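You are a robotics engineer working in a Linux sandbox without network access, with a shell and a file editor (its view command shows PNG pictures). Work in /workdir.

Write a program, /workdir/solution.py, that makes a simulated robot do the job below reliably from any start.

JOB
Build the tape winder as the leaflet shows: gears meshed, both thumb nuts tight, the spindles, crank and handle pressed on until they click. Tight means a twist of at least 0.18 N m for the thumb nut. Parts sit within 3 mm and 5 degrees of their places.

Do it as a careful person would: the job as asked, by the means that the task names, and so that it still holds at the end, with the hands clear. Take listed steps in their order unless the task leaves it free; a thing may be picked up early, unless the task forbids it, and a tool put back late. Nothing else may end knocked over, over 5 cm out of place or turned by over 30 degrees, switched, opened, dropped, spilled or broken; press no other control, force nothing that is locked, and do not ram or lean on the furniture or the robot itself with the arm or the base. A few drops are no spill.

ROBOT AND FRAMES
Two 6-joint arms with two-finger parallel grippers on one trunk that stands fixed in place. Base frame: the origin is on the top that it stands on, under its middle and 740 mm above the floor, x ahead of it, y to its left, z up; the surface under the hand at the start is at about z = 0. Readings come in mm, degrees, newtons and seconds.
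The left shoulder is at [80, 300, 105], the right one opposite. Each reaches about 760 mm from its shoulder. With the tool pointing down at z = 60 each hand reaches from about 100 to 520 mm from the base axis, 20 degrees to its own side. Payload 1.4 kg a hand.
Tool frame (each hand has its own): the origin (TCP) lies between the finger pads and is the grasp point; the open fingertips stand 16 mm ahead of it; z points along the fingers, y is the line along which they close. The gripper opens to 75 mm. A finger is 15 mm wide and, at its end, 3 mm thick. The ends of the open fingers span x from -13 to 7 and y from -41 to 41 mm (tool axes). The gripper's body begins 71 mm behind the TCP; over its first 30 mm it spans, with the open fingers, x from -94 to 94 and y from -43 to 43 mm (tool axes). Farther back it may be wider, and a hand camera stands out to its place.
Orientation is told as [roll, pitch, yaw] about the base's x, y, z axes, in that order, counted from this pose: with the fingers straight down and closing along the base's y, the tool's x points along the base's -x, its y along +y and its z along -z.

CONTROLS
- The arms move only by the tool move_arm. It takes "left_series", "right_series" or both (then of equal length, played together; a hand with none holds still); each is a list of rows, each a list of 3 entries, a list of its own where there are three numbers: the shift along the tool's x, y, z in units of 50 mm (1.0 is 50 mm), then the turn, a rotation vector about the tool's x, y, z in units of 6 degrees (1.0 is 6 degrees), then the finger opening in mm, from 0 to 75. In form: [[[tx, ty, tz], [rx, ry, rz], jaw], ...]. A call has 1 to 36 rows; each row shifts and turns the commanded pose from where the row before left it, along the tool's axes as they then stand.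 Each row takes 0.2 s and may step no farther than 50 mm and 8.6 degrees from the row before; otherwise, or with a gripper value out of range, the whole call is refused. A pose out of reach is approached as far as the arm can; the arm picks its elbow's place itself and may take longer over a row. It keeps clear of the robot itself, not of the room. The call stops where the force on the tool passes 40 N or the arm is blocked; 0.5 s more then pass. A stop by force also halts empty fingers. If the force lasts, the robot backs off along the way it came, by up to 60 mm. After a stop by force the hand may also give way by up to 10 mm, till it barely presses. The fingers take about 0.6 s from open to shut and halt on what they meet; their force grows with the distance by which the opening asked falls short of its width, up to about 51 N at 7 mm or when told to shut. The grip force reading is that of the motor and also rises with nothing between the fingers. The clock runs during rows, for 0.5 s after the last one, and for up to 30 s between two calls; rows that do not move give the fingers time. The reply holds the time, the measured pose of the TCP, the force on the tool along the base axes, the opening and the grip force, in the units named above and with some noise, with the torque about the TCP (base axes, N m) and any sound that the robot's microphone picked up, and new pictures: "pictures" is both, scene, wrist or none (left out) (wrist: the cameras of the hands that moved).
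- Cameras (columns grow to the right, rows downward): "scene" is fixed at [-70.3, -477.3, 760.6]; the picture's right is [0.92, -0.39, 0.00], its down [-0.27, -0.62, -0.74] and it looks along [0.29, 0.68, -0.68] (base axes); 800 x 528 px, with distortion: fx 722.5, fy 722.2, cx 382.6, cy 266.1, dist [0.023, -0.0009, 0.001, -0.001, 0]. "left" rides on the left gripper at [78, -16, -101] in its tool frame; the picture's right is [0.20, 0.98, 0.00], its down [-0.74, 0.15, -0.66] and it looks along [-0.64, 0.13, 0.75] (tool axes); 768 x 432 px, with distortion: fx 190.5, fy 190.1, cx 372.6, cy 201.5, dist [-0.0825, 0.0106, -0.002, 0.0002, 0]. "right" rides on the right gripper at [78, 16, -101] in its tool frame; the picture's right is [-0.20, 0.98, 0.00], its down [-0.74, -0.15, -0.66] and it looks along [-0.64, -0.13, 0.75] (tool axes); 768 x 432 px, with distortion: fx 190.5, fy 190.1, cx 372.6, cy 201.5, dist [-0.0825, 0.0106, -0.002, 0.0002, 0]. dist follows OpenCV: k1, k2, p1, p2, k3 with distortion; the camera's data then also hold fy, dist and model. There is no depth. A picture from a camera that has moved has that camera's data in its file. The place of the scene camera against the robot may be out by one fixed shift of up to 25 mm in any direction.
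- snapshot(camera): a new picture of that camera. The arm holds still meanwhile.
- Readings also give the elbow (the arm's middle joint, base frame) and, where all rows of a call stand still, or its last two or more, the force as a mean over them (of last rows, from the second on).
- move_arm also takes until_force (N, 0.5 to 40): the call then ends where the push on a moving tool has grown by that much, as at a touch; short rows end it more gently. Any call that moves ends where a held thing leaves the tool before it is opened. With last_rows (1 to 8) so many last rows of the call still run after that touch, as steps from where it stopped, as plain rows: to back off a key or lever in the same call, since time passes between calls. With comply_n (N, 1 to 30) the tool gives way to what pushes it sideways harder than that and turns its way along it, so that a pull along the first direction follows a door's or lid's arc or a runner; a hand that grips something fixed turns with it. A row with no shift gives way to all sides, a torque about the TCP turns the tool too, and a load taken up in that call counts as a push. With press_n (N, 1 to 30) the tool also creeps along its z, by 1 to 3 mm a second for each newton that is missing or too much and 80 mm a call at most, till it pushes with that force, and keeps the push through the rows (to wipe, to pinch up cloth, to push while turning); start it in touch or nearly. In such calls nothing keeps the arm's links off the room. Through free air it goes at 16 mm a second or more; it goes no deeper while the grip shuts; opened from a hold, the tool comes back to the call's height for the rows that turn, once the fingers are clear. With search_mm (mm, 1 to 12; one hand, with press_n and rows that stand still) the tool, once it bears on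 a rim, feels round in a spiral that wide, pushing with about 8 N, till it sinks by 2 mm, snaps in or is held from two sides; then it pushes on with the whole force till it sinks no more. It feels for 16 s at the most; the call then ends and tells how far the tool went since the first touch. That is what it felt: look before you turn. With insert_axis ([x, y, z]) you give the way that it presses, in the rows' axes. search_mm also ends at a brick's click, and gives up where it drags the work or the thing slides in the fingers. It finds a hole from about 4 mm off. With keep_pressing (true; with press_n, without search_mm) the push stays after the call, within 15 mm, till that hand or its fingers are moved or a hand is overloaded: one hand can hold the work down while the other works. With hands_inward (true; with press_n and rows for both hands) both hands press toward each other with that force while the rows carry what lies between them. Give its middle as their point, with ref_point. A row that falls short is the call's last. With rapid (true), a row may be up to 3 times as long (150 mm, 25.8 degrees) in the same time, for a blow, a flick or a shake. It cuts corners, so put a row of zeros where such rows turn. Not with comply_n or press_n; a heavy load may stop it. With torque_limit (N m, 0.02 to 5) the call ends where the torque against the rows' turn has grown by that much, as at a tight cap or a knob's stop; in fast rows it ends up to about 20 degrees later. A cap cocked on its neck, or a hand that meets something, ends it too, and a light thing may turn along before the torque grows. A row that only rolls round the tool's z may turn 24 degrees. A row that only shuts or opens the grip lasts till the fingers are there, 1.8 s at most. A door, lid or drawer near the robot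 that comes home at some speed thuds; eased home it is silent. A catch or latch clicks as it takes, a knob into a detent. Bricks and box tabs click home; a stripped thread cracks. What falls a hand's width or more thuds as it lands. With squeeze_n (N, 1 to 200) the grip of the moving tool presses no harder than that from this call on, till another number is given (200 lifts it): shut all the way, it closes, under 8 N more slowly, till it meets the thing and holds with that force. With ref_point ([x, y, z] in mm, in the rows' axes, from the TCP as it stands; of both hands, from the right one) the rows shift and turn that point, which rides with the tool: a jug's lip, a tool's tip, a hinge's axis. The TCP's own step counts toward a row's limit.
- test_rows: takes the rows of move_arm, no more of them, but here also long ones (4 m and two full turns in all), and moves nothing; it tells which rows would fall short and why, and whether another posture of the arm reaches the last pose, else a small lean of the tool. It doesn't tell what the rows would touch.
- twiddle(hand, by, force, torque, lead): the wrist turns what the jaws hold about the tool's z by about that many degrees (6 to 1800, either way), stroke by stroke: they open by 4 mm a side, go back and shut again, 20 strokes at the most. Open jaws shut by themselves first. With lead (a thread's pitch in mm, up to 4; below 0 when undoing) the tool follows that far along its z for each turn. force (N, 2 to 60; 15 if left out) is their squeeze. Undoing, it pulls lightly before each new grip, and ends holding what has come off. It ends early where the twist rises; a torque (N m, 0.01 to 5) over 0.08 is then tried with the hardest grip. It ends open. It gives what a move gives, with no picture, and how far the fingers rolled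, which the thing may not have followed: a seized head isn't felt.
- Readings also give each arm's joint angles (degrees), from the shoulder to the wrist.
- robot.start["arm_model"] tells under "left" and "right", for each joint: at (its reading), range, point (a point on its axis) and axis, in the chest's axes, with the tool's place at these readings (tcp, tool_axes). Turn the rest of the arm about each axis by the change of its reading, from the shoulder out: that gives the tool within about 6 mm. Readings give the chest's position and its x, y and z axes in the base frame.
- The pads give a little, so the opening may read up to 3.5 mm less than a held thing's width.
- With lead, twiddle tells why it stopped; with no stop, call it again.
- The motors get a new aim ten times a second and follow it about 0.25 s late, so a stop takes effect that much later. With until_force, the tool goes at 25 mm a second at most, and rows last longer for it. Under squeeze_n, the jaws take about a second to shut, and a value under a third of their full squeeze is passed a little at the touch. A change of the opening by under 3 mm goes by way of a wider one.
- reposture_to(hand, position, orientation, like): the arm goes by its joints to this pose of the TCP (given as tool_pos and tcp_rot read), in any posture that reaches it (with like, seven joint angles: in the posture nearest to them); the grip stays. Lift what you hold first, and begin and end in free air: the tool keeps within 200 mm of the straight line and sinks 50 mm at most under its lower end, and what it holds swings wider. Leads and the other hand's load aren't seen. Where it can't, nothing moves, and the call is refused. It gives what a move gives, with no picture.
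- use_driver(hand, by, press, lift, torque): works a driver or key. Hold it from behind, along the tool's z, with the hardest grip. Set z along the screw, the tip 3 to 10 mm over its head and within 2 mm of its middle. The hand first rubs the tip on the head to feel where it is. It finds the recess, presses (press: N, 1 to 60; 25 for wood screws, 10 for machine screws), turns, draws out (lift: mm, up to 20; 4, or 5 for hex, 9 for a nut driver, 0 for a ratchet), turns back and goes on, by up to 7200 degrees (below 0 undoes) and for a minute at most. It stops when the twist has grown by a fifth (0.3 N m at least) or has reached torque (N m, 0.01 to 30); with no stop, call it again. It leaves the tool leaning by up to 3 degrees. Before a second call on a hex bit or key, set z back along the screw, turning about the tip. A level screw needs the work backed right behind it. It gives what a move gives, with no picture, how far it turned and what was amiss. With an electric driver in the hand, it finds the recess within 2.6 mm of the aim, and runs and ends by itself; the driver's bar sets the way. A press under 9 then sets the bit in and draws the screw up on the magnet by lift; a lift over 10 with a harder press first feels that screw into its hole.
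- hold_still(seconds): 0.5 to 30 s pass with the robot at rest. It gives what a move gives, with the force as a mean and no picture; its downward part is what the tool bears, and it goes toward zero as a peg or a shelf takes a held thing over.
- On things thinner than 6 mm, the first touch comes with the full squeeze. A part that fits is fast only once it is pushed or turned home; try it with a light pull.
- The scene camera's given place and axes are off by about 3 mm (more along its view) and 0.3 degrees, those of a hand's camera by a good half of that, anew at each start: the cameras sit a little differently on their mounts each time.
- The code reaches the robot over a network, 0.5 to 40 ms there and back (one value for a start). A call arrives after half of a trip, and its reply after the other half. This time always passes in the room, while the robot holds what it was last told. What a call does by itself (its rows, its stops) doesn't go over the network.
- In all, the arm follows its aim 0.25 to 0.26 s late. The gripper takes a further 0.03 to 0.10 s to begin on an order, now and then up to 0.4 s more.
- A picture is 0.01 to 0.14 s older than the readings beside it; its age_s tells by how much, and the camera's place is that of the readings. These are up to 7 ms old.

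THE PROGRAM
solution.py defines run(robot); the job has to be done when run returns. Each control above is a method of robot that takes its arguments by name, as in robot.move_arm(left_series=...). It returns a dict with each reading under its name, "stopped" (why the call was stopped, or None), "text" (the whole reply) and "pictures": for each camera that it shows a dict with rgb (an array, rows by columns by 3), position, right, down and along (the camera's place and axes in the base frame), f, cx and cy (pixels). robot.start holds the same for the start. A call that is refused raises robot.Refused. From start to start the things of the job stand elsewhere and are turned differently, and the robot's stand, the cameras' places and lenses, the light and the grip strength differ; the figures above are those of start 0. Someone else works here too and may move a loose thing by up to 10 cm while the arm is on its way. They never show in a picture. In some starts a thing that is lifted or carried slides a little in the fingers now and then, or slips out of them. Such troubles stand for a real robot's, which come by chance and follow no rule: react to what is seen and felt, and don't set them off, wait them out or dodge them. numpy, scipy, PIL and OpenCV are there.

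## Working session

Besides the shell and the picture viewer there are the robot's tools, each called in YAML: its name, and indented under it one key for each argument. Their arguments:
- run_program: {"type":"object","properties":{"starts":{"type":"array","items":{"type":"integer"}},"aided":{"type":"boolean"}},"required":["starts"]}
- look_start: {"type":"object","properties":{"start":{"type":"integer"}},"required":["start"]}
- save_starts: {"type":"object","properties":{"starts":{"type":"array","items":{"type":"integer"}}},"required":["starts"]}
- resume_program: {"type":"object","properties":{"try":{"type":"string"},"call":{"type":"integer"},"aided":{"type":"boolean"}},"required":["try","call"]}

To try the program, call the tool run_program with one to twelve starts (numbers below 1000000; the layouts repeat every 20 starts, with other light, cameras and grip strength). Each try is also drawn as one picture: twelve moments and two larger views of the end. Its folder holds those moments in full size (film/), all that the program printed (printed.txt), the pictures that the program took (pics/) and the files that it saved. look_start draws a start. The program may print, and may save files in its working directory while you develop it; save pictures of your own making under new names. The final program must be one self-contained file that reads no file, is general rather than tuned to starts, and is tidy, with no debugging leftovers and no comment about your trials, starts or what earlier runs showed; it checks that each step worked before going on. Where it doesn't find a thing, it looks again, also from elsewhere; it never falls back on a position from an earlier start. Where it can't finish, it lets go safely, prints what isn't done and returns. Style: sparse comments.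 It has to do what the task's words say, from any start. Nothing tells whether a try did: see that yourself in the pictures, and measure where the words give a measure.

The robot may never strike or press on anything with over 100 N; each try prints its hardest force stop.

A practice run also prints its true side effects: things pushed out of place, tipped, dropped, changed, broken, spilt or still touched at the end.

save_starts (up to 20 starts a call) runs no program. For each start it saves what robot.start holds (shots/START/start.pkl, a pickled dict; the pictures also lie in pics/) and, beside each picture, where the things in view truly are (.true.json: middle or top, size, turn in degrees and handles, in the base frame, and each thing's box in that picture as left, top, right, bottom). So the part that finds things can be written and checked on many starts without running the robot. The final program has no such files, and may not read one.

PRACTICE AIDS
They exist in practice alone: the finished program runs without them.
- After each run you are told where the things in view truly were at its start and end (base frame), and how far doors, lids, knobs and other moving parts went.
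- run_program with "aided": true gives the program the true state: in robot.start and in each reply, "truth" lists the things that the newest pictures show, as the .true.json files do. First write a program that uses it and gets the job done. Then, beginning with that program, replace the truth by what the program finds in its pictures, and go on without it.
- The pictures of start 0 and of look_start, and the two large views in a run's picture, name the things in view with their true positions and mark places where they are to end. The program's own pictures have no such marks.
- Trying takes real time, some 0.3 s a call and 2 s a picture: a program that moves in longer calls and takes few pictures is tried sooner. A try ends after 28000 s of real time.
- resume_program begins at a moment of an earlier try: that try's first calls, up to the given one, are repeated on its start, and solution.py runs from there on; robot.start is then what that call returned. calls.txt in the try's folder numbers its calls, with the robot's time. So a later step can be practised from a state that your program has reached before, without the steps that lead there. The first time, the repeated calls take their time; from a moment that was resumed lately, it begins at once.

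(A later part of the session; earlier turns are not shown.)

run_program:
  starts: [83,84,85,86,87,88,89,90,91,92,93,94]

```text
start 83: the program ran to its end; ended at 1142 s after 409 calls; force stops 0; side effects: none; picture: runs/028_start83/film.png
truly, at the start (base frame, mm): winder base middle [305.0, 200.0, 38.0], turned -90.0 degrees; ball bearing middle [239.0, 17.0, 19.0], turned -90.0 degrees; ball bearing middle [239.0, -45.0, 19.0], turned -90.0 degrees; ball bearing middle [239.0, -107.0, 19.0], turned -90.0 degrees; crank gear middle [243.0, 495.0, 28.0], turned -86.0 degrees; double gear middle [252.0, 376.0, 23.0], turned -86.0 degrees; spindle gear middle [325.0, 376.0, 32.0], turned -86.0 degrees; cassette deck middle [390.0, 446.0, 26.0], turned -86.0 degrees; pillar middle [401.0, 17.0, 26.0], turned -90.0 degrees; washer middle [293.0, 17.0, 19.0], turned -90.0 degrees; pillar middle [401.0, -45.0, 26.0], turned -90.0 degrees; washer middle [293.0, -45.0, 19.0], turned -90.0 degrees; thumb nut middle [347.0, 17.0, 16.0], turned -90.0 degrees; thumb nut middle [347.0, -45.0, 16.0], turned -90.0 degrees; drive spindle middle [293.0, -107.0, 20.0], turned -90.0 degrees; idler spindle middle [347.0, -107.0, 20.0], turned -90.0 degrees
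truly, at the end (base frame, mm): winder base middle [305.0, 200.0, 38.0], turned -90.0 degrees; crank gear middle [261.0, 136.0, 37.0], turned 7.0 degrees; double gear middle [298.0, 158.0, 32.0], turned -7.0 degrees; cassette deck middle [335.0, 201.0, 58.0], turned -90.0 degrees; pillar middle [335.0, 132.0, 33.0], turned -1.0 degrees; washer middle [335.0, 133.0, 59.0], turned -135.0 degrees; thumb nut middle [335.0, 132.0, 67.0], turned -143.0 degrees; thumb nut middle [335.0, 268.0, 67.0], turned 68.0 degrees; drive spindle middle [336.0, 178.0, 69.0], turned 13.0 degrees; idler spindle middle [335.0, 222.0, 69.0], turned -114.0 degrees; crank arm middle [247.0, 128.0, 56.0], turned -149.0 degrees; crank handle middle [231.0, 118.0, 67.0], turned -141.0 degrees; pink record cloth middle [634.0, -244.0, 15.0]; winder parts board middle [321.0, -45.0, 11.0], turned -90.0 degrees; gear board middle [315.0, 440.0, 9.0], turned -86.0 degrees; leaflet middle [588.0, 131.0, 133.0], turned -85.0 degrees
thumb nut: tightened with 0.26 N m
thumb nut: it does not go on
thumb nut: tightened with 0.34 N m
The tape winder is built.

start 84: the program ran to its end; ended at 1100 s after 387 calls; force stops 0; side effects: none; picture: runs/028_start84/film.png
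truly, at the start (base frame, mm): winder base middle [262.0, 192.0, 38.0], turned -99.0 degrees; ball bearing middle [239.0, 17.0, 19.0], turned -90.0 degrees; ball bearing middle [239.0, -45.0, 19.0], turned -90.0 degrees; ball bearing middle [239.0, -107.0, 19.0], turned -90.0 degrees; crank gear middle [229.0, 521.0, 28.0], turned -88.0 degrees; double gear middle [232.0, 401.0, 23.0], turned -88.0 degrees; spindle gear middle [306.0, 398.0, 32.0], turned -88.0 degrees; cassette deck middle [374.0, 465.0, 26.0], turned -88.0 degrees; pillar middle [401.0, 17.0, 26.0], turned -90.0 degrees; washer middle [293.0, 17.0, 19.0], turned -90.0 degrees; pillar middle [401.0, -45.0, 26.0], turned -90.0 degrees; washer middle [293.0, -45.0, 19.0], turned -90.0 degrees; thumb nut middle [347.0, 17.0, 16.0], turned -90.0 degrees; thumb nut middle [347.0, -45.0, 16.0], turned -90.0 degrees; drive spindle middle [293.0, -107.0, 20.0], turned -90.0 degrees; idler spindle middle [347.0, -107.0, 20.0], turned -90.0 degrees
truly, at the end (base frame, mm): winder base middle [262.0, 192.0, 38.0], turned -99.0 degrees; crank gear middle [209.0, 135.0, 37.0], turned 20.0 degrees; double gear middle [248.0, 151.0, 32.0], turned -97.0 degrees; cassette deck middle [292.0, 188.0, 58.0], turned -99.0 degrees; pillar middle [281.0, 120.0, 33.0], turned -89.0 degrees; washer middle [281.0, 120.0, 59.0], turned -143.0 degrees; thumb nut middle [281.0, 120.0, 67.0], turned -114.0 degrees; thumb nut middle [302.0, 254.0, 67.0], turned -80.0 degrees; drive spindle middle [290.0, 166.0, 69.0], turned -2.0 degrees; idler spindle middle [296.0, 209.0, 69.0], turned -119.0 degrees; crank arm middle [194.0, 130.0, 56.0], turned -159.0 degrees; crank handle middle [175.0, 123.0, 67.0], turned 116.0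 degrees; pink record cloth middle [634.0, -244.0, 15.0]; winder parts board middle [320.0, -44.0, 11.0], turned -90.0 degrees; gear board middle [299.0, 463.0, 9.0], turned -88.0 degrees; leaflet middle [595.0, 254.0, 133.0], turned -88.0 degrees
double gear: it does not go on
washer: it does not go on
thumb nut: tightened with 0.33 N m
thumb nut: tightened with 0.34 N m
The tape winder is built.

start 85: the program ran to its end; ended at 1190 s after 442 calls; force stops 0; side effects: none; picture: runs/028_start85/film.png
truly, at the start (base frame, mm): winder base middle [305.0, 200.0, 38.0], turned -90.0 degrees; ball bearing middle [239.0, 17.0, 19.0], turned -90.0 degrees; ball bearing middle [239.0, -45.0, 19.0], turned -90.0 degrees; ball bearing middle [239.0, -107.0, 19.0], turned -90.0 degrees; crank gear middle [252.0, 525.0, 28.0], turned -98.0 degrees; double gear middle [234.0, 406.0, 23.0], turned -98.0 degrees; spindle gear middle [306.0, 391.0, 32.0], turned -98.0 degrees; cassette deck middle [385.0, 445.0, 26.0], turned -98.0 degrees; pillar middle [401.0, 17.0, 26.0], turned -90.0 degrees; washer middle [293.0, 17.0, 19.0], turned -90.0 degrees; pillar middle [401.0, -45.0, 26.0], turned -90.0 degrees; washer middle [293.0, -45.0, 19.0], turned -90.0 degrees; thumb nut middle [347.0, 17.0, 16.0], turned -90.0 degrees; thumb nut middle [347.0, -45.0, 16.0], turned -90.0 degrees; drive spindle middle [293.0, -107.0, 20.0], turned -90.0 degrees; idler spindle middle [347.0, -107.0, 20.0], turned -90.0 degrees
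truly, at the end (base frame, mm): winder base middle [305.0, 200.0, 38.0], turned -90.0 degrees; crank gear middle [262.0, 136.0, 37.0], turned 24.0 degrees; double gear middle [298.0, 158.0, 32.0], turned -31.0 degrees; cassette deck middle [335.0, 200.0, 58.0], turned -90.0 degrees; pillar middle [335.0, 132.0, 33.0], turned -1.0 degrees; washer middle [335.0, 132.0, 59.0], turned -136.0 degrees; thumb nut middle [335.0, 132.0, 67.0], turned -153.0 degrees; thumb nut middle [335.0, 268.0, 67.0], turned -93.0 degrees; drive spindle middle [336.0, 179.0, 69.0], turned -6.0 degrees; idler spindle middle [335.0, 222.0, 69.0], turned -115.0 degrees; crank arm middle [248.0, 128.0, 56.0], turned -150.0 degrees; crank handle middle [232.0, 118.0, 68.0], turned -142.0 degrees; pink record cloth middle [634.0, -244.0, 15.0]; winder parts board middle [320.0, -45.0, 11.0], turned -90.0 degrees; gear board middle [310.0, 456.0, 9.0], turned -98.0 degrees; leaflet middle [584.0, 233.0, 133.0], turned -86.0 degrees
double gear: it does not go on
deck: it does not go on
thumb nut: tightened with 0.44 N m
thumb nut: tightened with 0.40 N m
The tape winder is built.

start 86: the program ran to its end; ended at 1112 s after 389 calls; force stops 0; side effects: none; picture: runs/028_start86/film.png
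truly, at the start (base frame, mm): winder base middle [293.0, 198.0, 38.0], turned -89.0 degrees; ball bearing middle [239.0, 17.0, 19.0], turned -90.0 degrees; ball bearing middle [239.0, -45.0, 19.0], turned -90.0 degrees; ball bearing middle [239.0, -107.0, 19.0], turned -90.0 degrees; crank gear middle [267.0, 511.0, 28.0], turned -93.0 degrees; double gear middle [260.0, 391.0, 23.0], turned -93.0 degrees; spindle gear middle [332.0, 382.0, 32.0], turned -93.0 degrees; cassette deck middle [406.0, 442.0, 26.0], turned -93.0 degrees; pillar middle [401.0, 17.0, 26.0], turned -90.0 degrees; washer middle [293.0, 17.0, 19.0], turned -90.0 degrees; pillar middle [401.0, -45.0, 26.0], turned -90.0 degrees; washer middle [293.0, -45.0, 19.0], turned -90.0 degrees; thumb nut middle [347.0, 17.0, 16.0], turned -90.0 degrees; thumb nut middle [347.0, -45.0, 16.0], turned -90.0 degrees; drive spindle middle [293.0, -107.0, 20.0], turned -90.0 degrees; idler spindle middle [347.0, -107.0, 20.0], turned -90.0 degrees
truly, at the end (base frame, mm): winder base middle [293.0, 198.0, 38.0], turned -89.0 degrees; crank gear middle [249.0, 134.0, 37.0], turned -10.0 degrees; double gear middle [286.0, 156.0, 32.0], turned -90.0 degrees; spindle gear middle [324.0, 177.0, 41.0], turned -41.0 degrees; cassette deck middle [323.0, 199.0, 58.0], turned -89.0 degrees; pillar middle [322.0, 267.0, 33.0], turned -51.0 degrees; washer middle [322.0, 266.0, 59.0], turned -123.0 degrees; thumb nut middle [323.0, 130.0, 67.0], turned -154.0 degrees; thumb nut middle [322.0, 266.0, 67.0], turned 126.0 degrees; drive spindle middle [324.0, 177.0, 69.0], turned 7.0 degrees; idler spindle middle [323.0, 220.0, 69.0], turned -117.0 degrees; crank arm middle [236.0, 126.0, 56.0], turned -150.0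 degrees; crank handle middle [219.0, 116.0, 67.0], turned 56.0 degrees; pink record cloth middle [634.0, -244.0, 15.0]; winder parts board middle [320.0, -45.0, 11.0], turned -90.0 degrees; gear board middle [331.0, 447.0, 9.0], turned -93.0 degrees
thumb nut: tightened with 0.38 N m
thumb nut: tightened with 0.34 N m
crank: it does not go on
The tape winder is built.

start 87: the program ran to its end; ended at 1086 s after 386 calls; force stops 0; side effects: none; picture: runs/028_start87/film.png
truly, at the start (base frame, mm): winder base middle [305.0, 200.0, 38.0], turned -90.0 degrees; ball bearing middle [239.0, 17.0, 19.0], turned -90.0 degrees; ball bearing middle [239.0, -45.0, 19.0], turned -90.0 degrees; ball bearing middle [239.0, -107.0, 19.0], turned -90.0 degrees; crank gear middle [224.0, 529.0, 28.0], turned -92.0 degrees; double gear middle [219.0, 409.0, 23.0], turned -92.0 degrees; spindle gear middle [292.0, 401.0, 32.0], turned -92.0 degrees; cassette deck middle [365.0, 463.0, 26.0], turned -92.0 degrees; pillar middle [401.0, 17.0, 26.0], turned -90.0 degrees; washer middle [293.0, 17.0, 19.0], turned -90.0 degrees; pillar middle [401.0, -45.0, 26.0], turned -90.0 degrees; washer middle [293.0, -45.0, 19.0], turned -90.0 degrees; thumb nut middle [347.0, 17.0, 16.0], turned -90.0 degrees; thumb nut middle [347.0, -45.0, 16.0], turned -90.0 degrees; drive spindle middle [293.0, -107.0, 20.0], turned -90.0 degrees; idler spindle middle [347.0, -107.0, 20.0], turned -90.0 degrees
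truly, at the end (base frame, mm): winder base middle [305.0, 200.0, 38.0], turned -90.0 degrees; crank gear middle [261.0, 135.0, 37.0], turned -87.0 degrees; double gear middle [298.0, 158.0, 32.0], turned -98.0 degrees; cassette deck middle [335.0, 200.0, 58.0], turned -90.0 degrees; pillar middle [335.0, 133.0, 33.0], turned -162.0 degrees; washer middle [335.0, 132.0, 59.0], turned -136.0 degrees; thumb nut middle [335.0, 132.0, 67.0], turned -151.0 degrees; thumb nut middle [335.0, 268.0, 67.0], turned 127.0 degrees; drive spindle middle [336.0, 178.0, 69.0], turned 4.0 degrees; idler spindle middle [336.0, 221.0, 69.0], turned -115.0 degrees; crank arm middle [247.0, 127.0, 56.0], turned -151.0 degrees; crank handle middle [230.0, 118.0, 67.0], turned 57.0 degrees; pink record cloth middle [634.0, -244.0, 15.0]; winder parts board middle [320.0, -45.0, 11.0], turned -90.0 degrees; leaflet middle [591.0, 161.0, 133.0], turned -88.0 degrees; gear board middle [290.0, 466.0, 9.0], turned -92.0 degrees
crank gear: it does not go on
thumb nut: tightened with 0.33 N m
thumb nut: tightened with 0.35 N m
The tape winder is built.

start 88: the program ran to its end; ended at 1231 s after 448 calls; force stops 0; side effects: none; picture: runs/028_start88/film.png
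truly, at the start (base frame, mm): winder base middle [262.0, 193.0, 38.0], turned -94.0 degrees; ball bearing middle [239.0, 17.0, 19.0], turned -90.0 degrees; ball bearing middle [239.0, -45.0, 19.0], turned -90.0 degrees; ball bearing middle [239.0, -107.0, 19.0], turned -90.0 degrees; crank gear middle [220.0, 520.0, 28.0], turned -96.0 degrees; double gear middle [207.0, 401.0, 23.0], turned -96.0 degrees; spindle gear middle [279.0, 388.0, 32.0], turned -96.0 degrees; cassette deck middle [356.0, 445.0, 26.0], turned -96.0 degrees; pillar middle [401.0, 17.0, 26.0], turned -90.0 degrees; washer middle [293.0, 17.0, 19.0], turned -90.0 degrees; pillar middle [401.0, -45.0, 26.0], turned -90.0 degrees; washer middle [293.0, -45.0, 19.0], turned -90.0 degrees; thumb nut middle [347.0, 17.0, 16.0], turned -90.0 degrees; thumb nut middle [347.0, -45.0, 16.0], turned -90.0 degrees; drive spindle middle [293.0, -107.0, 20.0], turned -90.0 degrees; idler spindle middle [347.0, -107.0, 20.0], turned -90.0 degrees
truly, at the end (base frame, mm): winder base middle [263.0, 193.0, 38.0], turned -94.0 degrees; crank gear middle [214.0, 131.0, 37.0], turned -37.0 degrees; double gear middle [252.0, 152.0, 32.0], turned -34.0 degrees; cassette deck middle [293.0, 191.0, 58.0], turned -94.0 degrees; pillar middle [288.0, 123.0, 33.0], turned -7.0 degrees; washer middle [288.0, 123.0, 59.0], turned -127.0 degrees; thumb nut middle [288.0, 123.0, 67.0], turned -173.0 degrees; thumb nut middle [297.0, 259.0, 67.0], turned -89.0 degrees; drive spindle middle [292.0, 169.0, 69.0], turned -46.0 degrees; idler spindle middle [294.0, 212.0, 69.0], turned -119.0 degrees; crank arm middle [200.0, 124.0, 56.0], turned -154.0 degrees; crank handle middle [183.0, 116.0, 67.0], turned 50.0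 degrees; pink record cloth middle [634.0, -244.0, 15.0]; winder parts board middle [324.0, -43.0, 11.0], turned -90.0 degrees; gear board middle [281.0, 453.0, 9.0], turned -96.0 degrees; leaflet middle [595.0, 231.0, 133.0], turned -91.0 degrees
double gear: it does not go on
thumb nut: it does not go on
thumb nut: tightened with 0.34 N m
thumb nut: tightened with 0.36 N m
drive spindle: it does not go on
crank: it does not go on
The tape winder is built.

start 89: the program ran to its end; ended at 1148 s after 404 calls; force stops 0; side effects: none; picture: runs/028_start89/film.png
truly, at the start (base frame, mm): winder base middle [273.0, 186.0, 38.0], turned -90.0 degrees; ball bearing middle [237.0, 8.0, 19.0], turned -90.0 degrees; ball bearing middle [237.0, -54.0, 19.0], turned -90.0 degrees; ball bearing middle [238.0, -116.0, 19.0], turned -90.0 degrees; crank gear middle [260.0, 544.0, 28.0], turned -103.0 degrees; double gear middle [233.0, 427.0, 23.0], turned -103.0 degrees; spindle gear middle [303.0, 405.0, 32.0], turned -103.0 degrees; cassette deck middle [385.0, 453.0, 26.0], turned -103.0 degrees; pillar middle [399.0, 9.0, 26.0], turned -90.0 degrees; washer middle [291.0, 8.0, 19.0], turned -90.0 degrees; pillar middle [399.0, -53.0, 26.0], turned -90.0 degrees; washer middle [291.0, -54.0, 19.0], turned -90.0 degrees; thumb nut middle [345.0, 9.0, 16.0], turned -90.0 degrees; thumb nut middle [345.0, -53.0, 16.0], turned -90.0 degrees; drive spindle middle [292.0, -116.0, 20.0], turned -90.0 degrees; idler spindle middle [346.0, -115.0, 20.0], turned -90.0 degrees
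truly, at the end (base frame, mm): winder base middle [273.0, 186.0, 38.0], turned -90.0 degrees; crank gear middle [229.0, 121.0, 37.0], turned -33.0 degrees; double gear middle [267.0, 144.0, 32.0], turned -120.0 degrees; cassette deck middle [304.0, 186.0, 58.0], turned -90.0 degrees; pillar middle [303.0, 118.0, 33.0], turned -6.0 degrees; washer middle [304.0, 118.0, 59.0], turned -123.0 degrees; pillar middle [303.0, 254.0, 33.0], turned -53.0 degrees; washer middle [304.0, 254.0, 59.0], turned -128.0 degrees; thumb nut middle [304.0, 118.0, 67.0], turned -154.0 degrees; thumb nut middle [303.0, 254.0, 67.0], turned -74.0 degrees; drive spindle middle [304.0, 164.0, 69.0], turned 27.0 degrees; idler spindle middle [304.0, 207.0, 69.0], turned -119.0 degrees; crank arm middle [215.0, 113.0, 56.0], turned -150.0 degrees; crank handle middle [198.0, 104.0, 67.0], turned -149.0 degrees; pink record cloth middle [634.0, -244.0, 15.0]; winder parts board middle [319.0, -53.0, 11.0], turned -90.0 degrees
thumb nut: tightened with 0.36 N m
thumb nut: tightened with 0.40 N m
The tape winder is built.

start 90: the program ran to its end; ended at 1194 s after 431 calls; force stops 0; side effects: none; picture: runs/028_start90/film.png
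truly, at the start (base frame, mm): winder base middle [305.0, 200.0, 38.0], turned -90.0 degrees; ball bearing middle [239.0, 17.0, 19.0], turned -90.0 degrees; ball bearing middle [239.0, -45.0, 19.0], turned -90.0 degrees; ball bearing middle [239.0, -107.0, 19.0], turned -90.0 degrees; crank gear middle [237.0, 532.0, 28.0], turned -101.0 degrees; double gear middle [214.0, 415.0, 23.0], turned -101.0 degrees; spindle gear middle [285.0, 396.0, 32.0], turned -101.0 degrees; cassette deck middle [366.0, 446.0, 26.0], turned -101.0 degrees; pillar middle [401.0, 17.0, 26.0], turned -90.0 degrees; washer middle [293.0, 17.0, 19.0], turned -90.0 degrees; pillar middle [401.0, -45.0, 26.0], turned -90.0 degrees; washer middle [293.0, -45.0, 19.0], turned -90.0 degrees; thumb nut middle [347.0, 17.0, 16.0], turned -90.0 degrees; thumb nut middle [347.0, -45.0, 16.0], turned -90.0 degrees; drive spindle middle [293.0, -107.0, 20.0], turned -90.0 degrees; idler spindle middle [347.0, -107.0, 20.0], turned -90.0 degrees
truly, at the end (base frame, mm): winder base middle [305.0, 200.0, 38.0], turned -90.0 degrees; crank gear middle [261.0, 136.0, 37.0], turned -27.0 degrees; double gear middle [298.0, 158.0, 32.0], turned -89.0 degrees; cassette deck middle [336.0, 200.0, 58.0], turned -90.0 degrees; washer middle [335.0, 132.0, 59.0], turned -120.0 degrees; thumb nut middle [335.0, 132.0, 67.0], turned -156.0 degrees; thumb nut middle [335.0, 268.0, 67.0], turned 124.0 degrees; drive spindle middle [336.0, 179.0, 69.0], turned 27.0 degrees; idler spindle middle [336.0, 221.0, 69.0], turned 29.0 degrees; crank arm middle [247.0, 129.0, 56.0], turned -150.0 degrees; crank handle middle [230.0, 119.0, 67.0], turned 58.0 degrees; pink record cloth middle [634.0, -244.0, 15.0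]; winder parts board middle [321.0, -46.0, 11.0], turned -90.0 degrees; gear board middle [292.0, 461.0, 9.0], turned -101.0 degrees; leaflet middle [592.0, 223.0, 133.0], turned -86.0 degrees
thumb nut: tightened with 0.35 N m
thumb nut: tightened with 0.52 N m
idler spindle: it does not go on
The tape winder is built.

start 91: the program ran to its end; ended at 1362 s after 506 calls; force stops 0; side effects: none; picture: runs/028_start91/film.png
truly, at the start (base frame, mm): winder base middle [266.0, 185.0, 38.0], turned -87.0 degrees; ball bearing middle [239.0, 17.0, 19.0], turned -90.0 degrees; ball bearing middle [239.0, -45.0, 19.0], turned -90.0 degrees; ball bearing middle [239.0, -107.0, 19.0], turned -90.0 degrees; crank gear middle [230.0, 532.0, 28.0], turned -95.0 degrees; double gear middle [220.0, 412.0, 23.0], turned -95.0 degrees; spindle gear middle [292.0, 401.0, 32.0], turned -95.0 degrees; cassette deck middle [367.0, 459.0, 26.0], turned -95.0 degrees; pillar middle [401.0, 17.0, 26.0], turned -90.0 degrees; washer middle [293.0, 17.0, 19.0], turned -90.0 degrees; pillar middle [401.0, -45.0, 26.0], turned -90.0 degrees; washer middle [293.0, -45.0, 19.0], turned -90.0 degrees; thumb nut middle [347.0, 17.0, 16.0], turned -90.0 degrees; thumb nut middle [347.0, -45.0, 16.0], turned -90.0 degrees; drive spindle middle [293.0, -107.0, 20.0], turned -90.0 degrees; idler spindle middle [347.0, -107.0, 20.0], turned -90.0 degrees
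truly, at the end (base frame, mm): winder base middle [266.0, 185.0, 38.0], turned -87.0 degrees; crank gear middle [226.0, 118.0, 37.0], turned -34.0 degrees; double gear middle [261.0, 143.0, 32.0], turned -17.0 degrees; cassette deck middle [296.0, 187.0, 58.0], turned -87.0 degrees; pillar middle [299.0, 119.0, 33.0], turned -168.0 degrees; washer middle [299.0, 119.0, 59.0], turned -128.0 degrees; pillar middle [292.0, 255.0, 33.0], turned -54.0 degrees; washer middle [292.0, 255.0, 59.0], turned -128.0 degrees; thumb nut middle [300.0, 119.0, 67.0], turned -158.0 degrees; thumb nut middle [292.0, 254.0, 67.0], turned 139.0 degrees; drive spindle middle [298.0, 165.0, 69.0], turned -2.0 degrees; idler spindle middle [295.0, 208.0, 69.0], turned -121.0 degrees; crank arm middle [213.0, 110.0, 56.0], turned -147.0 degrees; crank handle middle [196.0, 99.0, 67.0], turned 66.0 degrees; pink record cloth middle [634.0, -244.0, 15.0]; winder parts board middle [320.0, -45.0, 11.0], turned -90.0 degrees
double gear: it does not go on
deck: it does not go on
washer: it does not go on
thumb nut: tightened with 0.34 N m
thumb nut: tightened with 0.35 N m
drive spindle: it does not go on
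The tape winder is built.

start 92: the program ran to its end; ended at 1316 s after 480 calls; force stops 0; side effects: none; picture: runs/028_start92/film.png
truly, at the start (base frame, mm): winder base middle [305.0, 200.0, 38.0], turned -90.0 degrees; ball bearing middle [239.0, 17.0, 19.0], turned -90.0 degrees; ball bearing middle [239.0, -45.0, 19.0], turned -90.0 degrees; crank gear middle [248.0, 506.0, 28.0], turned -95.0 degrees; double gear middle [238.0, 387.0, 23.0], turned -95.0 degrees; spindle gear middle [310.0, 376.0, 32.0], turned -95.0 degrees; cassette deck middle [386.0, 435.0, 26.0], turned -95.0 degrees; pillar middle [401.0, 17.0, 26.0], turned -90.0 degrees; washer middle [293.0, 17.0, 19.0], turned -90.0 degrees; pillar middle [401.0, -45.0, 26.0], turned -90.0 degrees; washer middle [293.0, -45.0, 19.0], turned -90.0 degrees; thumb nut middle [347.0, 17.0, 16.0], turned -90.0 degrees; thumb nut middle [347.0, -45.0, 16.0], turned -90.0 degrees; drive spindle middle [293.0, -107.0, 20.0], turned -90.0 degrees; idler spindle middle [347.0, -107.0, 20.0], turned -90.0 degrees; crank arm middle [320.0, 485.0, 19.0], turned -95.0 degrees
truly, at the end (base frame, mm): winder base middle [305.0, 200.0, 38.0], turned -90.0 degrees; crank gear middle [260.0, 137.0, 37.0], turned 68.0 degrees; double gear middle [298.0, 159.0, 32.0], turned -84.0 degrees; spindle gear middle [336.0, 179.0, 41.0], turned 15.0 degrees; cassette deck middle [335.0, 201.0, 58.0], turned -90.0 degrees; washer middle [336.0, 132.0, 59.0], turned -135.0 degrees; pillar middle [336.0, 268.0, 33.0], turned -52.0 degrees; washer middle [336.0, 268.0, 59.0], turned -123.0 degrees; thumb nut middle [335.0, 132.0, 67.0], turned -151.0 degrees; thumb nut middle [335.0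, 268.0, 67.0], turned 126.0 degrees; drive spindle middle [336.0, 179.0, 69.0], turned -2.0 degrees; idler spindle middle [336.0, 222.0, 69.0], turned -132.0 degrees; crank arm middle [247.0, 129.0, 56.0], turned -150.0 degrees; crank handle middle [230.0, 119.0, 67.0], turned 60.0 degrees; pink record cloth middle [634.0, -244.0, 15.0]; winder parts board middle [320.0, -45.0, 11.0], turned -90.0 degrees
spindle gear: it does not go on
crank gear: it is not where it was
crank gear: it does not go on
washer: it does not go on
washer: it does not go on
thumb nut: tightened with 0.39 N m
thumb nut: tightened with 0.34 N m
crank: it does not go on
The tape winder is built.

start 93: the program ran to its end; ended at 1200 s after 435 calls; force stops 0; side effects: none; picture: runs/028_start93/film.png
truly, at the start (base frame, mm): winder base middle [305.0, 200.0, 38.0], turned -90.0 degrees; ball bearing middle [239.0, 17.0, 19.0], turned -90.0 degrees; ball bearing middle [239.0, -45.0, 19.0], turned -90.0 degrees; ball bearing middle [239.0, -107.0, 19.0], turned -90.0 degrees; crank gear middle [224.0, 524.0, 28.0], turned -98.0 degrees; double gear middle [207.0, 405.0, 23.0], turned -98.0 degrees; spindle gear middle [279.0, 390.0, 32.0], turned -98.0 degrees; cassette deck middle [357.0, 444.0, 26.0], turned -98.0 degrees; pillar middle [401.0, 17.0, 26.0], turned -90.0 degrees; washer middle [293.0, 17.0, 19.0], turned -90.0 degrees; pillar middle [401.0, -45.0, 26.0], turned -90.0 degrees; washer middle [293.0, -45.0, 19.0], turned -90.0 degrees; thumb nut middle [347.0, 17.0, 16.0], turned -90.0 degrees; thumb nut middle [347.0, -45.0, 16.0], turned -90.0 degrees; drive spindle middle [293.0, -107.0, 20.0], turned -90.0 degrees; idler spindle middle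 [347.0, -107.0, 20.0], turned -90.0 degrees
truly, at the end (base frame, mm): winder base middle [306.0, 201.0, 38.0], turned -90.0 degrees; crank gear middle [262.0, 136.0, 37.0], turned -3.0 degrees; double gear middle [298.0, 159.0, 32.0], turned -34.0 degrees; cassette deck middle [336.0, 201.0, 58.0], turned -91.0 degrees; pillar middle [335.0, 133.0, 33.0], turned -161.0 degrees; washer middle [336.0, 133.0, 59.0], turned -136.0 degrees; pillar middle [337.0, 269.0, 33.0], turned -52.0 degrees; washer middle [336.0, 268.0, 59.0], turned -123.0 degrees; thumb nut middle [335.0, 133.0, 67.0], turned -153.0 degrees; thumb nut middle [337.0, 268.0, 67.0], turned 126.0 degrees; drive spindle middle [337.0, 179.0, 69.0], turned -13.0 degrees; idler spindle middle [337.0, 222.0, 69.0], turned -116.0 degrees; crank arm middle [248.0, 129.0, 56.0], turned -152.0 degrees; crank handle middle [231.0, 119.0, 67.0], turned -142.0 degrees; pink record cloth middle [634.0, -244.0, 15.0]; winder parts board middle [321.0, -45.0, 11.0], turned -90.0 degrees
crank gear: it is not where it was
thumb nut: tightened with 0.38 N m
thumb nut: tightened with 0.32 N m
crank: it does not go on
The tape winder is built.

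start 94: the program ran to its end; ended at 1117 s after 398 calls; force stops 0; side effects: none; picture: runs/028_start94/film.png
truly, at the start (base frame, mm): winder base middle [305.0, 200.0, 38.0], turned -90.0 degrees; ball bearing middle [239.0, 17.0, 19.0], turned -90.0 degrees; ball bearing middle [239.0, -45.0, 19.0], turned -90.0 degrees; ball bearing middle [239.0, -107.0, 19.0], turned -90.0 degrees; crank gear middle [272.0, 535.0, 28.0], turned -99.0 degrees; double gear middle [253.0, 417.0, 23.0], turned -99.0 degrees; spindle gear middle [325.0, 400.0, 32.0], turned -99.0 degrees; cassette deck middle [404.0, 454.0, 26.0], turned -99.0 degrees; pillar middle [401.0, 17.0, 26.0], turned -90.0 degrees; washer middle [293.0, 17.0, 19.0], turned -90.0 degrees; pillar middle [401.0, -45.0, 26.0], turned -90.0 degrees; washer middle [293.0, -45.0, 19.0], turned -90.0 degrees; thumb nut middle [347.0, 17.0, 16.0], turned -90.0 degrees; thumb nut middle [347.0, -45.0, 16.0], turned -90.0 degrees; drive spindle middle [293.0, -107.0, 20.0], turned -90.0 degrees; idler spindle middle [347.0, -107.0, 20.0], turned -90.0 degrees
truly, at the end (base frame, mm): winder base middle [305.0, 200.0, 38.0], turned -90.0 degrees; crank gear middle [261.0, 136.0, 37.0], turned 7.0 degrees; double gear middle [298.0, 159.0, 32.0], turned -95.0 degrees; spindle gear middle [336.0, 179.0, 41.0], turned -57.0 degrees; cassette deck middle [335.0, 201.0, 58.0], turned -90.0 degrees; washer middle [335.0, 132.0, 59.0], turned -134.0 degrees; pillar middle [335.0, 268.0, 33.0], turned -50.0 degrees; washer middle [335.0, 268.0, 59.0], turned -125.0 degrees; thumb nut middle [335.0, 132.0, 67.0], turned -151.0 degrees; thumb nut middle [335.0, 268.0, 67.0], turned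 -73.0 degrees; drive spindle middle [336.0, 179.0, 69.0], turned 1.0 degrees; idler spindle middle [335.0, 222.0, 69.0], turned -115.0 degrees; crank arm middle [247.0, 128.0, 56.0], turned -150.0 degrees; crank handle middle [230.0, 118.0, 67.0], turned -143.0 degrees; pink record cloth middle [634.0, -244.0, 15.0]; winder parts board middle [320.0, -45.0, 11.0], turned -90.0 degrees
double gear: it does not go on
thumb nut: tightened with 0.44 N m
thumb nut: tightened with 0.34 N m
The tape winder is built.
```

```bash
cd /workdir; grep -h "twists" runs/028_*/log.txt | tr -s ' ' | cut -c1-150; grep -H "TROUBLE" runs/028_*/log.txt | sed 's/runs.028_start//; s/.log.txt:TROUBLE//' | awk '{$1="";print}' | sort | uniq -c | sort -rn; grep -h "crank off" runs/028_*/log.txt | cut -c1-30 | paste -sd' '; sed -n 1,40p dev/exp_tight.py
```

```text
 twists [0. 0.17 0.17 0.34 0.26] 0.04
 twists [0. 0.21 0.14 0.27 0.28 0.34] 0.06
 twists [0. 0.14 0.13 0.2 0.27 0.27 0.33] 0.08
 twists [0. 0.11 0.11 0.22 0.23 0.28 0.34] 0.07
 twists [0. 0.13 0.13 0.15 0.3 0.26 0.27 0.44] 0.06
 twists [0. 0.15 0.22 0.22 0.35 0.4 ] 0.06
 twists [0. 0.13 0.17 0.21 0.23 0.34 0.38] 0.08
 twists [0. 0.12 0.11 0.17 0.26 0.28 0.34] 0.07
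 twists [0. 0.12 0.1 0.16 0.24 0.32 0.33] 0.04
 twists [0. 0.17 0.19 0.16 0.28 0.27 0.35] 0.06
 twists [0. 0.12 0.18 0.24 0.24 0.19 0.29 0.34] 0.07
 twists [0. 0.15 0.13 0.13 0.26 0.36] 0.08
 twists [0. 0.15 0.2 0.23 0.36] 0.08
 twists [0. 0.14 0.2 0.23 0.28 0.23 0.31 0.4 ] 0.04
 twists [0. 0.15 0.21 0.26 0.26 0.33 0.35] 0.06
 twists [0. 0.12 0.09 0.14 0.17 0.26 0.33 0.52] 0.06
 twists [0. 0.12 0.22 0.24 0.32 0.34] 0.07
 twists [0. 0.1 0.17 0.14 0.28 0.22 0.24 0.3 0.35] 0.07
 twists [0. 0.09 0.14 0.24 0.28 0.27 0.39] 0.06
 twists [0. 0.1 0.14 0.11 0.18 0.27 0.34] 0.1
 twists [0. 0.12 0.11 0.17 0.16 0.25 0.27 0.38] 0.06
 twists [0. 0.18 0.11 0.26 0.2 0.3 0.32] 0.08
 twists [0. 0.08 0.13 0.15 0.23 0.27 0.44] 0.07
 twists [0. 0.14 0.12 0.17 0.24 0.23 0.2 0.34 0.34] 0.07
      5  double gear it does not go on
      4  washer it does not go on
      4  crank it does not go on
      2  thumb nut it does not go on
      2  drive spindle it does not go on
      2  deck it does not go on
      2  crank gear it is not where it was
      2  crank gear it does not go on
      1  spindle gear it does not go on
      1  idler spindle it does not go on
crank off 0.17 -0.65 [-74.37 - crank off 1.35 0.38 [-74.24 -8 crank off -0.3 0.14 [-73.6  -8 crank off 0.18 -0.12 [-73.79 - crank off 0.98 0.02 [-74.6  -8 crank off -1.0 -0.09 [-73.94 - crank off 2.1 1.25 [-74.83 -80 crank off 0.48 1.08 [-74.07 -8 crank off -1.96 -0.94 [-73.67  crank off 1.28 0.23 [-74.52 -8 crank off 0.01 1.29 [-73.54 -8 crank off 1.85 -0.32 [-75.04 - crank off 1.95 1.01 [-75.07 -8 crank off 0.26 0.42 [-73.8  -8 crank off 0.87 0.71 [-74.42 -8 crank off 0.09 0.13 [-74.15 -8
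import sys; sys.path.insert(0,'/workdir/dev')
from harness import *
from main import *
def run(robot):
    b=setup(robot); dbg=M.dbg; w=b.world; a=b.arm
    b.survey(); M.dbg_mark('survey'); j=0
    for step in STEPS:
        o=b.mount(*step)
        if o.kind is not NUT: continue
        def st(tag): r=a.reply; dbg(tag,'F',r['left_force'],'T',r['left_torque'],'w',a.width,'q6',a.q[5]/DEG,'lag6',(a.ik(a.aim)-a.q)[5]/DEG,'yaw',heading(w.tool())/DEG,'tool-rod',w.tool()[:3,3]-b.nut_place(o))
        def pic():
            w.loosen(w.base,spread((1,1,0),(0,0,1))); v=b.look(); dbg('   base',w.base.T[:2,3],heading(w.base.T)/DEG,v.agreement.get(w.base))
        b.run_down(o); M.dbg_mark('down'); b.to_go=0
        b.take_nut(o,40,200); st('shut'); y=heading(w.tool()); place=b.nut_place(o)
        for k in range(26):
            d=3*DEG
            r=b.roll(place,NUT_GRIP,y,y-d,(1.5,9)[j],touching=True,still=2,picture=k%2==1); y-=d; st(f' step{k}')
            if k%2==1: pic()
            if 'heard' in r or abs(r['left_torque'][2])>.6: break
        a.aim=a.read
        a.wait(2,jaw=40,picture=True); st('open'); pic()
        b.shift(30,picture=True); pic(); j+=1; M.dbg_mark('tight')
    b.rise()
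```

```bash
cd /workdir; cat > /tmp/t.py <<'E'
import glob,re,numpy as np
for run in sorted(glob.glob('runs/0[12]*')):
    try: L=open(run+'/log.txt').read().split('\n')
    except: continue
    seen={}; past=False; step=0
    for l in L:
        if l.startswith('cal'): past=True
        if l.startswith('== placed'): step+=1
        m=re.match(r'found (.*) [\d.]+ \[(.*?)\]',l)
        if m:
            p=np.array(m.group(2).split(),float)
            if past and m.group(1) in seen:
                d=min(np.linalg.norm((p-q)[:2]) for q in seen[m.group(1)])
                if d>15: print(run[5:],'step',step,m.group(1),p,round(d))
            seen.setdefault(m.group(1),[]).append(p)
E
python3 /tmp/t.py; grep -l "not in the fingers" runs/*/log.txt; cat dev/slid.py | head -20
```

```text
import glob,re,sys,numpy as np
for d in sorted(sum((glob.glob(f'/workdir/runs/{p}*') for p in sys.argv[1:]),[])):
    try: L=open(d+'/log.txt').read().split('\n')
    except: continue
    k=None;held=None;rel=''
    for l in L:
        m=re.match(r'grip ([a-z ]+) (\S+) (\S+) (\S+)',l)
        if m: k=m.group(1); lean=float(m.group(4))
        m=re.match(r'\s+pic(\d+)',l)
        if m: pic=m.group(1)
        V=[np.array(x.split(),float) for x in re.findall(r'\[([-\d. e+]+)\]',l)] if l.strip().startswith(('held','in hand')) else None
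        if l.strip().startswith('held'): held=V[0]; w=l.split()[2]; hp=pic; lk=l.split()[1]; rel=''
        if 'relocate' in l: rel='REL'
        if l.strip().startswith('in hand') and held is not None:
            tilt=np.hypot(*V[1][:2]); r=V[1][2]*np.pi/180; tilt*=2*np.sin(r/2)/r if abs(r)>.01 else 1
            dd=V[0]-held
            if np.linalg.norm(dd)>1.3 or abs(tilt-lean)>3.5: print(d.split('/')[-1],k,hp,pic,np.round(dd,1),'lean',lean,round(tilt,1),w,l.split()[2],lk,l.split()[-2],rel)
            held=NoneTraceback (most recent call last):
  File "/tmp/t.py", line 11, in <module>
    p=np.array(m.group(2).split(),float)
ValueError: could not convert string to float: 'np.float32(0.84),'
```

```bash
cd /workdir; sed -i "s/m=re.match(r'found (.\*) \[\\\\d.\]+ \\\\\[(.\*?)\\\\\]',l)/m=re.match(r'found ([a-z ]+) [\\\\d.]+ \\\\[(.*?)\\\\]',l)/" /tmp/t.py; grep -n "m=re" /tmp/t.py; python3 /tmp/t.py; python3 dev/slid.py 028 | head -40
```

```text
9:        m=re.match(r'found ([a-z ]+) [\d.]+ \[(.*?)\]',l)
010_start42 step 6 idler spindle [ 321.46 -106.91   10.41] 46
015_start42 step 2 spindle gear [315.25 432.11   9.35] 79
015_start43 step 0 idler spindle [ 341.25 -102.94    9.  ] 37
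016_start44 step 16 handle [192.83  64.31  19.06] 268
016_start47 step 3 spindle gear [280.31 400.69   4.86] 19
017_start44 step 1 crank gear [236.73 524.18   4.53] 32
017_start44 step 1 crank [310.23 526.23   8.54] 33
017_start45 step 0 bearing [235.05  21.95  13.34] 24
017_start45 step 0 bearing [234.38 -39.71  17.84] 29
017_start45 step 0 bearing [ 238.05 -102.05   14.82] 22
017_start45 step 1 crank gear [231.2  531.81  -5.62] 23
017_start45 step 1 crank [304.19 521.79   8.85] 18
017_start48 step 0 bearing [227.57 -44.1   16.01] 20
017_start48 step 3 handle [227.65 231.73   8.93] 397
017_start49 step 0 bearing [226.4   12.85  12.81] 22
017_start49 step 0 bearing [227.74 -49.71  11.14] 22
017_start49 step 1 crank gear [235.73 551.94  -5.9 ] 31
017_start49 step 1 crank [307.85 534.25   7.71] 29
017_start49 step 1 bearing [ 228.04 -108.25   17.43] 51
020_start53 step 2 bearing [ 232.63 -112.43   14.71] 65
020_start56 step 2 bearing [ 211.25 -118.35    9.72] 60
020_start58 step 0 bearing [ 215.82 -116.87   15.  ] 60
022_start53 step 2 crank gear [2.2844e+02 4.6958e+02 4.3000e-01] 54
022_start53 step 5 bearing [ 232.89 -111.33   15.  ] 63
023_start62 step 5 double gear [266.57 446.51   9.67] 83
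023_start65 step 4 crank gear [245.03 483.67   9.3 ] 30
023_start66 step 3 spindle gear [288.73 430.63  10.04] 85
023_start68 step 13 base [-122.2   -61.46    0.39] 453
023_start68 step 13 base [306.66 217.78   0.32] 59
024_start68 step 12 thumb nut [325.86  13.88   9.19] 22
024_start70 step 4 crank gear [223.13 477.5    7.93] 51
024_start71 step 2 bearing [ 226.7  -100.69   21.91] 49
024_start78 step 2 bearing [ 215.14 -118.91   10.38] 63
026_start72 step 2 bearing [ 230.94 -112.71   13.62] 69
026_start75 step 3 washer [467.04 425.3   17.6 ] 451
027_start72 step 3 spindle gear [329.34 393.22   8.93] 22
028_start87 step 3 double gear [218.91 463.41   3.68] 57
028_start89 step 2 bearing [ 227.32 -113.73   13.1 ] 53
028_start90 step 3 double gear [248.77 469.68   8.56] 71
028_start91 step 2 bearing [ 228.25 -111.06   12.06] 59
028_start92 step 4 crank gear [280.55 448.74   4.45] 67
028_start93 step 4 crank gear [227.63 482.07   7.91] 42
028_start84 bearing 34 36 [-0.7 -0.2  1.2] lean 0.0 4.7 20.9 20.9 0.57 0.44 REL
028_start89 bearing 49 51 [-0.3 -0.  -0.3] lean 0.0 4.5 20.5 20.5 0.51 0.44 REL
028_start90 bearing 26 28 [-0.5  0.   1.6] lean 0.0 1.6 20.3 20.3 0.56 0.46 REL
028_start91 bearing 45 47 [-0.1 -0.2  2.1] lean 0.0 1.0 20.1 20.1 0.2 0.41 REL
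028_start91 thumb nut 320 322 [-0.3 -0.1  0.6] lean 0.0 3.6 24.5 24.5 0.81 0.53 REL
028_start93 washer 135 137 [ 0.2  0.  -1.7] lean 0.0 7.6 21.9 21.9 0.59 0.6 REL
028_start94 washer 142 144 [0.5 0.  1.2] lean 8.0 8.0 22.0 21.9 0.37 0.48 
```

```bash
cd /workdir; grep -n "washer" runs/026_start75/log.txt | grep -v "pic" | cut -c1-160; grep -n -A1 "found washer" runs/026_start75/log.txt | tail -2 | cut -c1-100; grep -c "^gone" runs/028_*/log.txt | paste -sd' '; grep -h "^gone" runs/028_*/log.txt | awk '{print $2,$3}' | sort | uniq -c
```

```text
3:found washer 0.94 [299.91   6.02  18.  ] 0.41 [np.float64(0.85)]
4:found washer 0.92 [300.88 -57.77  18.  ] 0.26 [np.float64(0.73)]
115:gone washer 11 0.0
121:found washer 0.72 [467.04 425.3   17.6 ] -0.02 [np.float64(0.5)]
121:found washer 0.72 [467.04 425.3   17.6 ] -0.02 [np.float64(0.5)]
122-   pic43 nu [-0.15 -0.42  0.28] 
runs/028_start83/log.txt:0 runs/028_start84/log.txt:1 runs/028_start85/log.txt:1 runs/028_start86/log.txt:2 runs/028_start87/log.txt:1 runs/028_start88/log.txt:0 runs/028_start89/log.txt:3 runs/028_start90/log.txt:3 runs/028_start91/log.txt:0 runs/028_start92/log.txt:1 runs/028_start93/log.txt:1 runs/028_start94/log.txt:0
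      3 bearing 8
      1 crank gear
      2 double gear
      1 idler spindle
      2 pillar 13
      3 spindle gear
      1 thumb nut
```

```bash
cd /workdir; sed -n 112,122p runs/026_start75/log.txt | cut -c1-140; python3 - <<'E'
import cv2,numpy as np,glob
fs=sorted(glob.glob('runs/026_start75/ov/*.jpg')); i=[k for k,f in enumerate(fs) if f.endswith('043.jpg')][0]
print(fs[i-2:i+1])
cv2.imwrite('/tmp/m.png',np.vstack([cv2.imread(f)[:] for f in (fs[i-1],fs[i])]))
print(cv2.imread('/tmp/m.png').shape)
E
```

```text
  press 6 True [0.1, -1.5, 1.0] [ 0.4  0.9 -9.9] [ 1.66 -0.5  -5.55]
  in [-0.07  0.11  0.45  0.24  0.06 -0.15]
   truth [('crank gear', [252.0, 501.0, 28.0], -90.0, 0), ('double gear', [251.0, 381.0, 23.0], -90.0, 0), ('spindle gear', [324.0, 375.0, 3
gone washer 11 0.0
   pic42 nu [-0.06 -0.54 -0.07] washe11:0.0/0.0
  left at [-0.02  0.01 -0.13 -0.06 -0.05 -0.15] 1.0 0.67
== placed bearing call 42 t=127.6 real=152
grip spindle gear 0.07 16.33 0.0 [-16.33  11.87 109.2   58.94  90.     0.01]
   truth [('crank gear', [252.0, 501.0, 28.0], -90.0, 0), ('double gear', [251.0, 381.0, 23.0], -90.0, 0), ('spindle gear', [324.0, 375.0, 3
found washer 0.72 [467.04 425.3   17.6 ] -0.02 [np.float64(0.5)]
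   pic43 nu [-0.15 -0.42  0.28] 
['runs/026_start75/ov/036.jpg', 'runs/026_start75/ov/042.jpg', 'runs/026_start75/ov/043.jpg']
(1080, 1536, 3)
```

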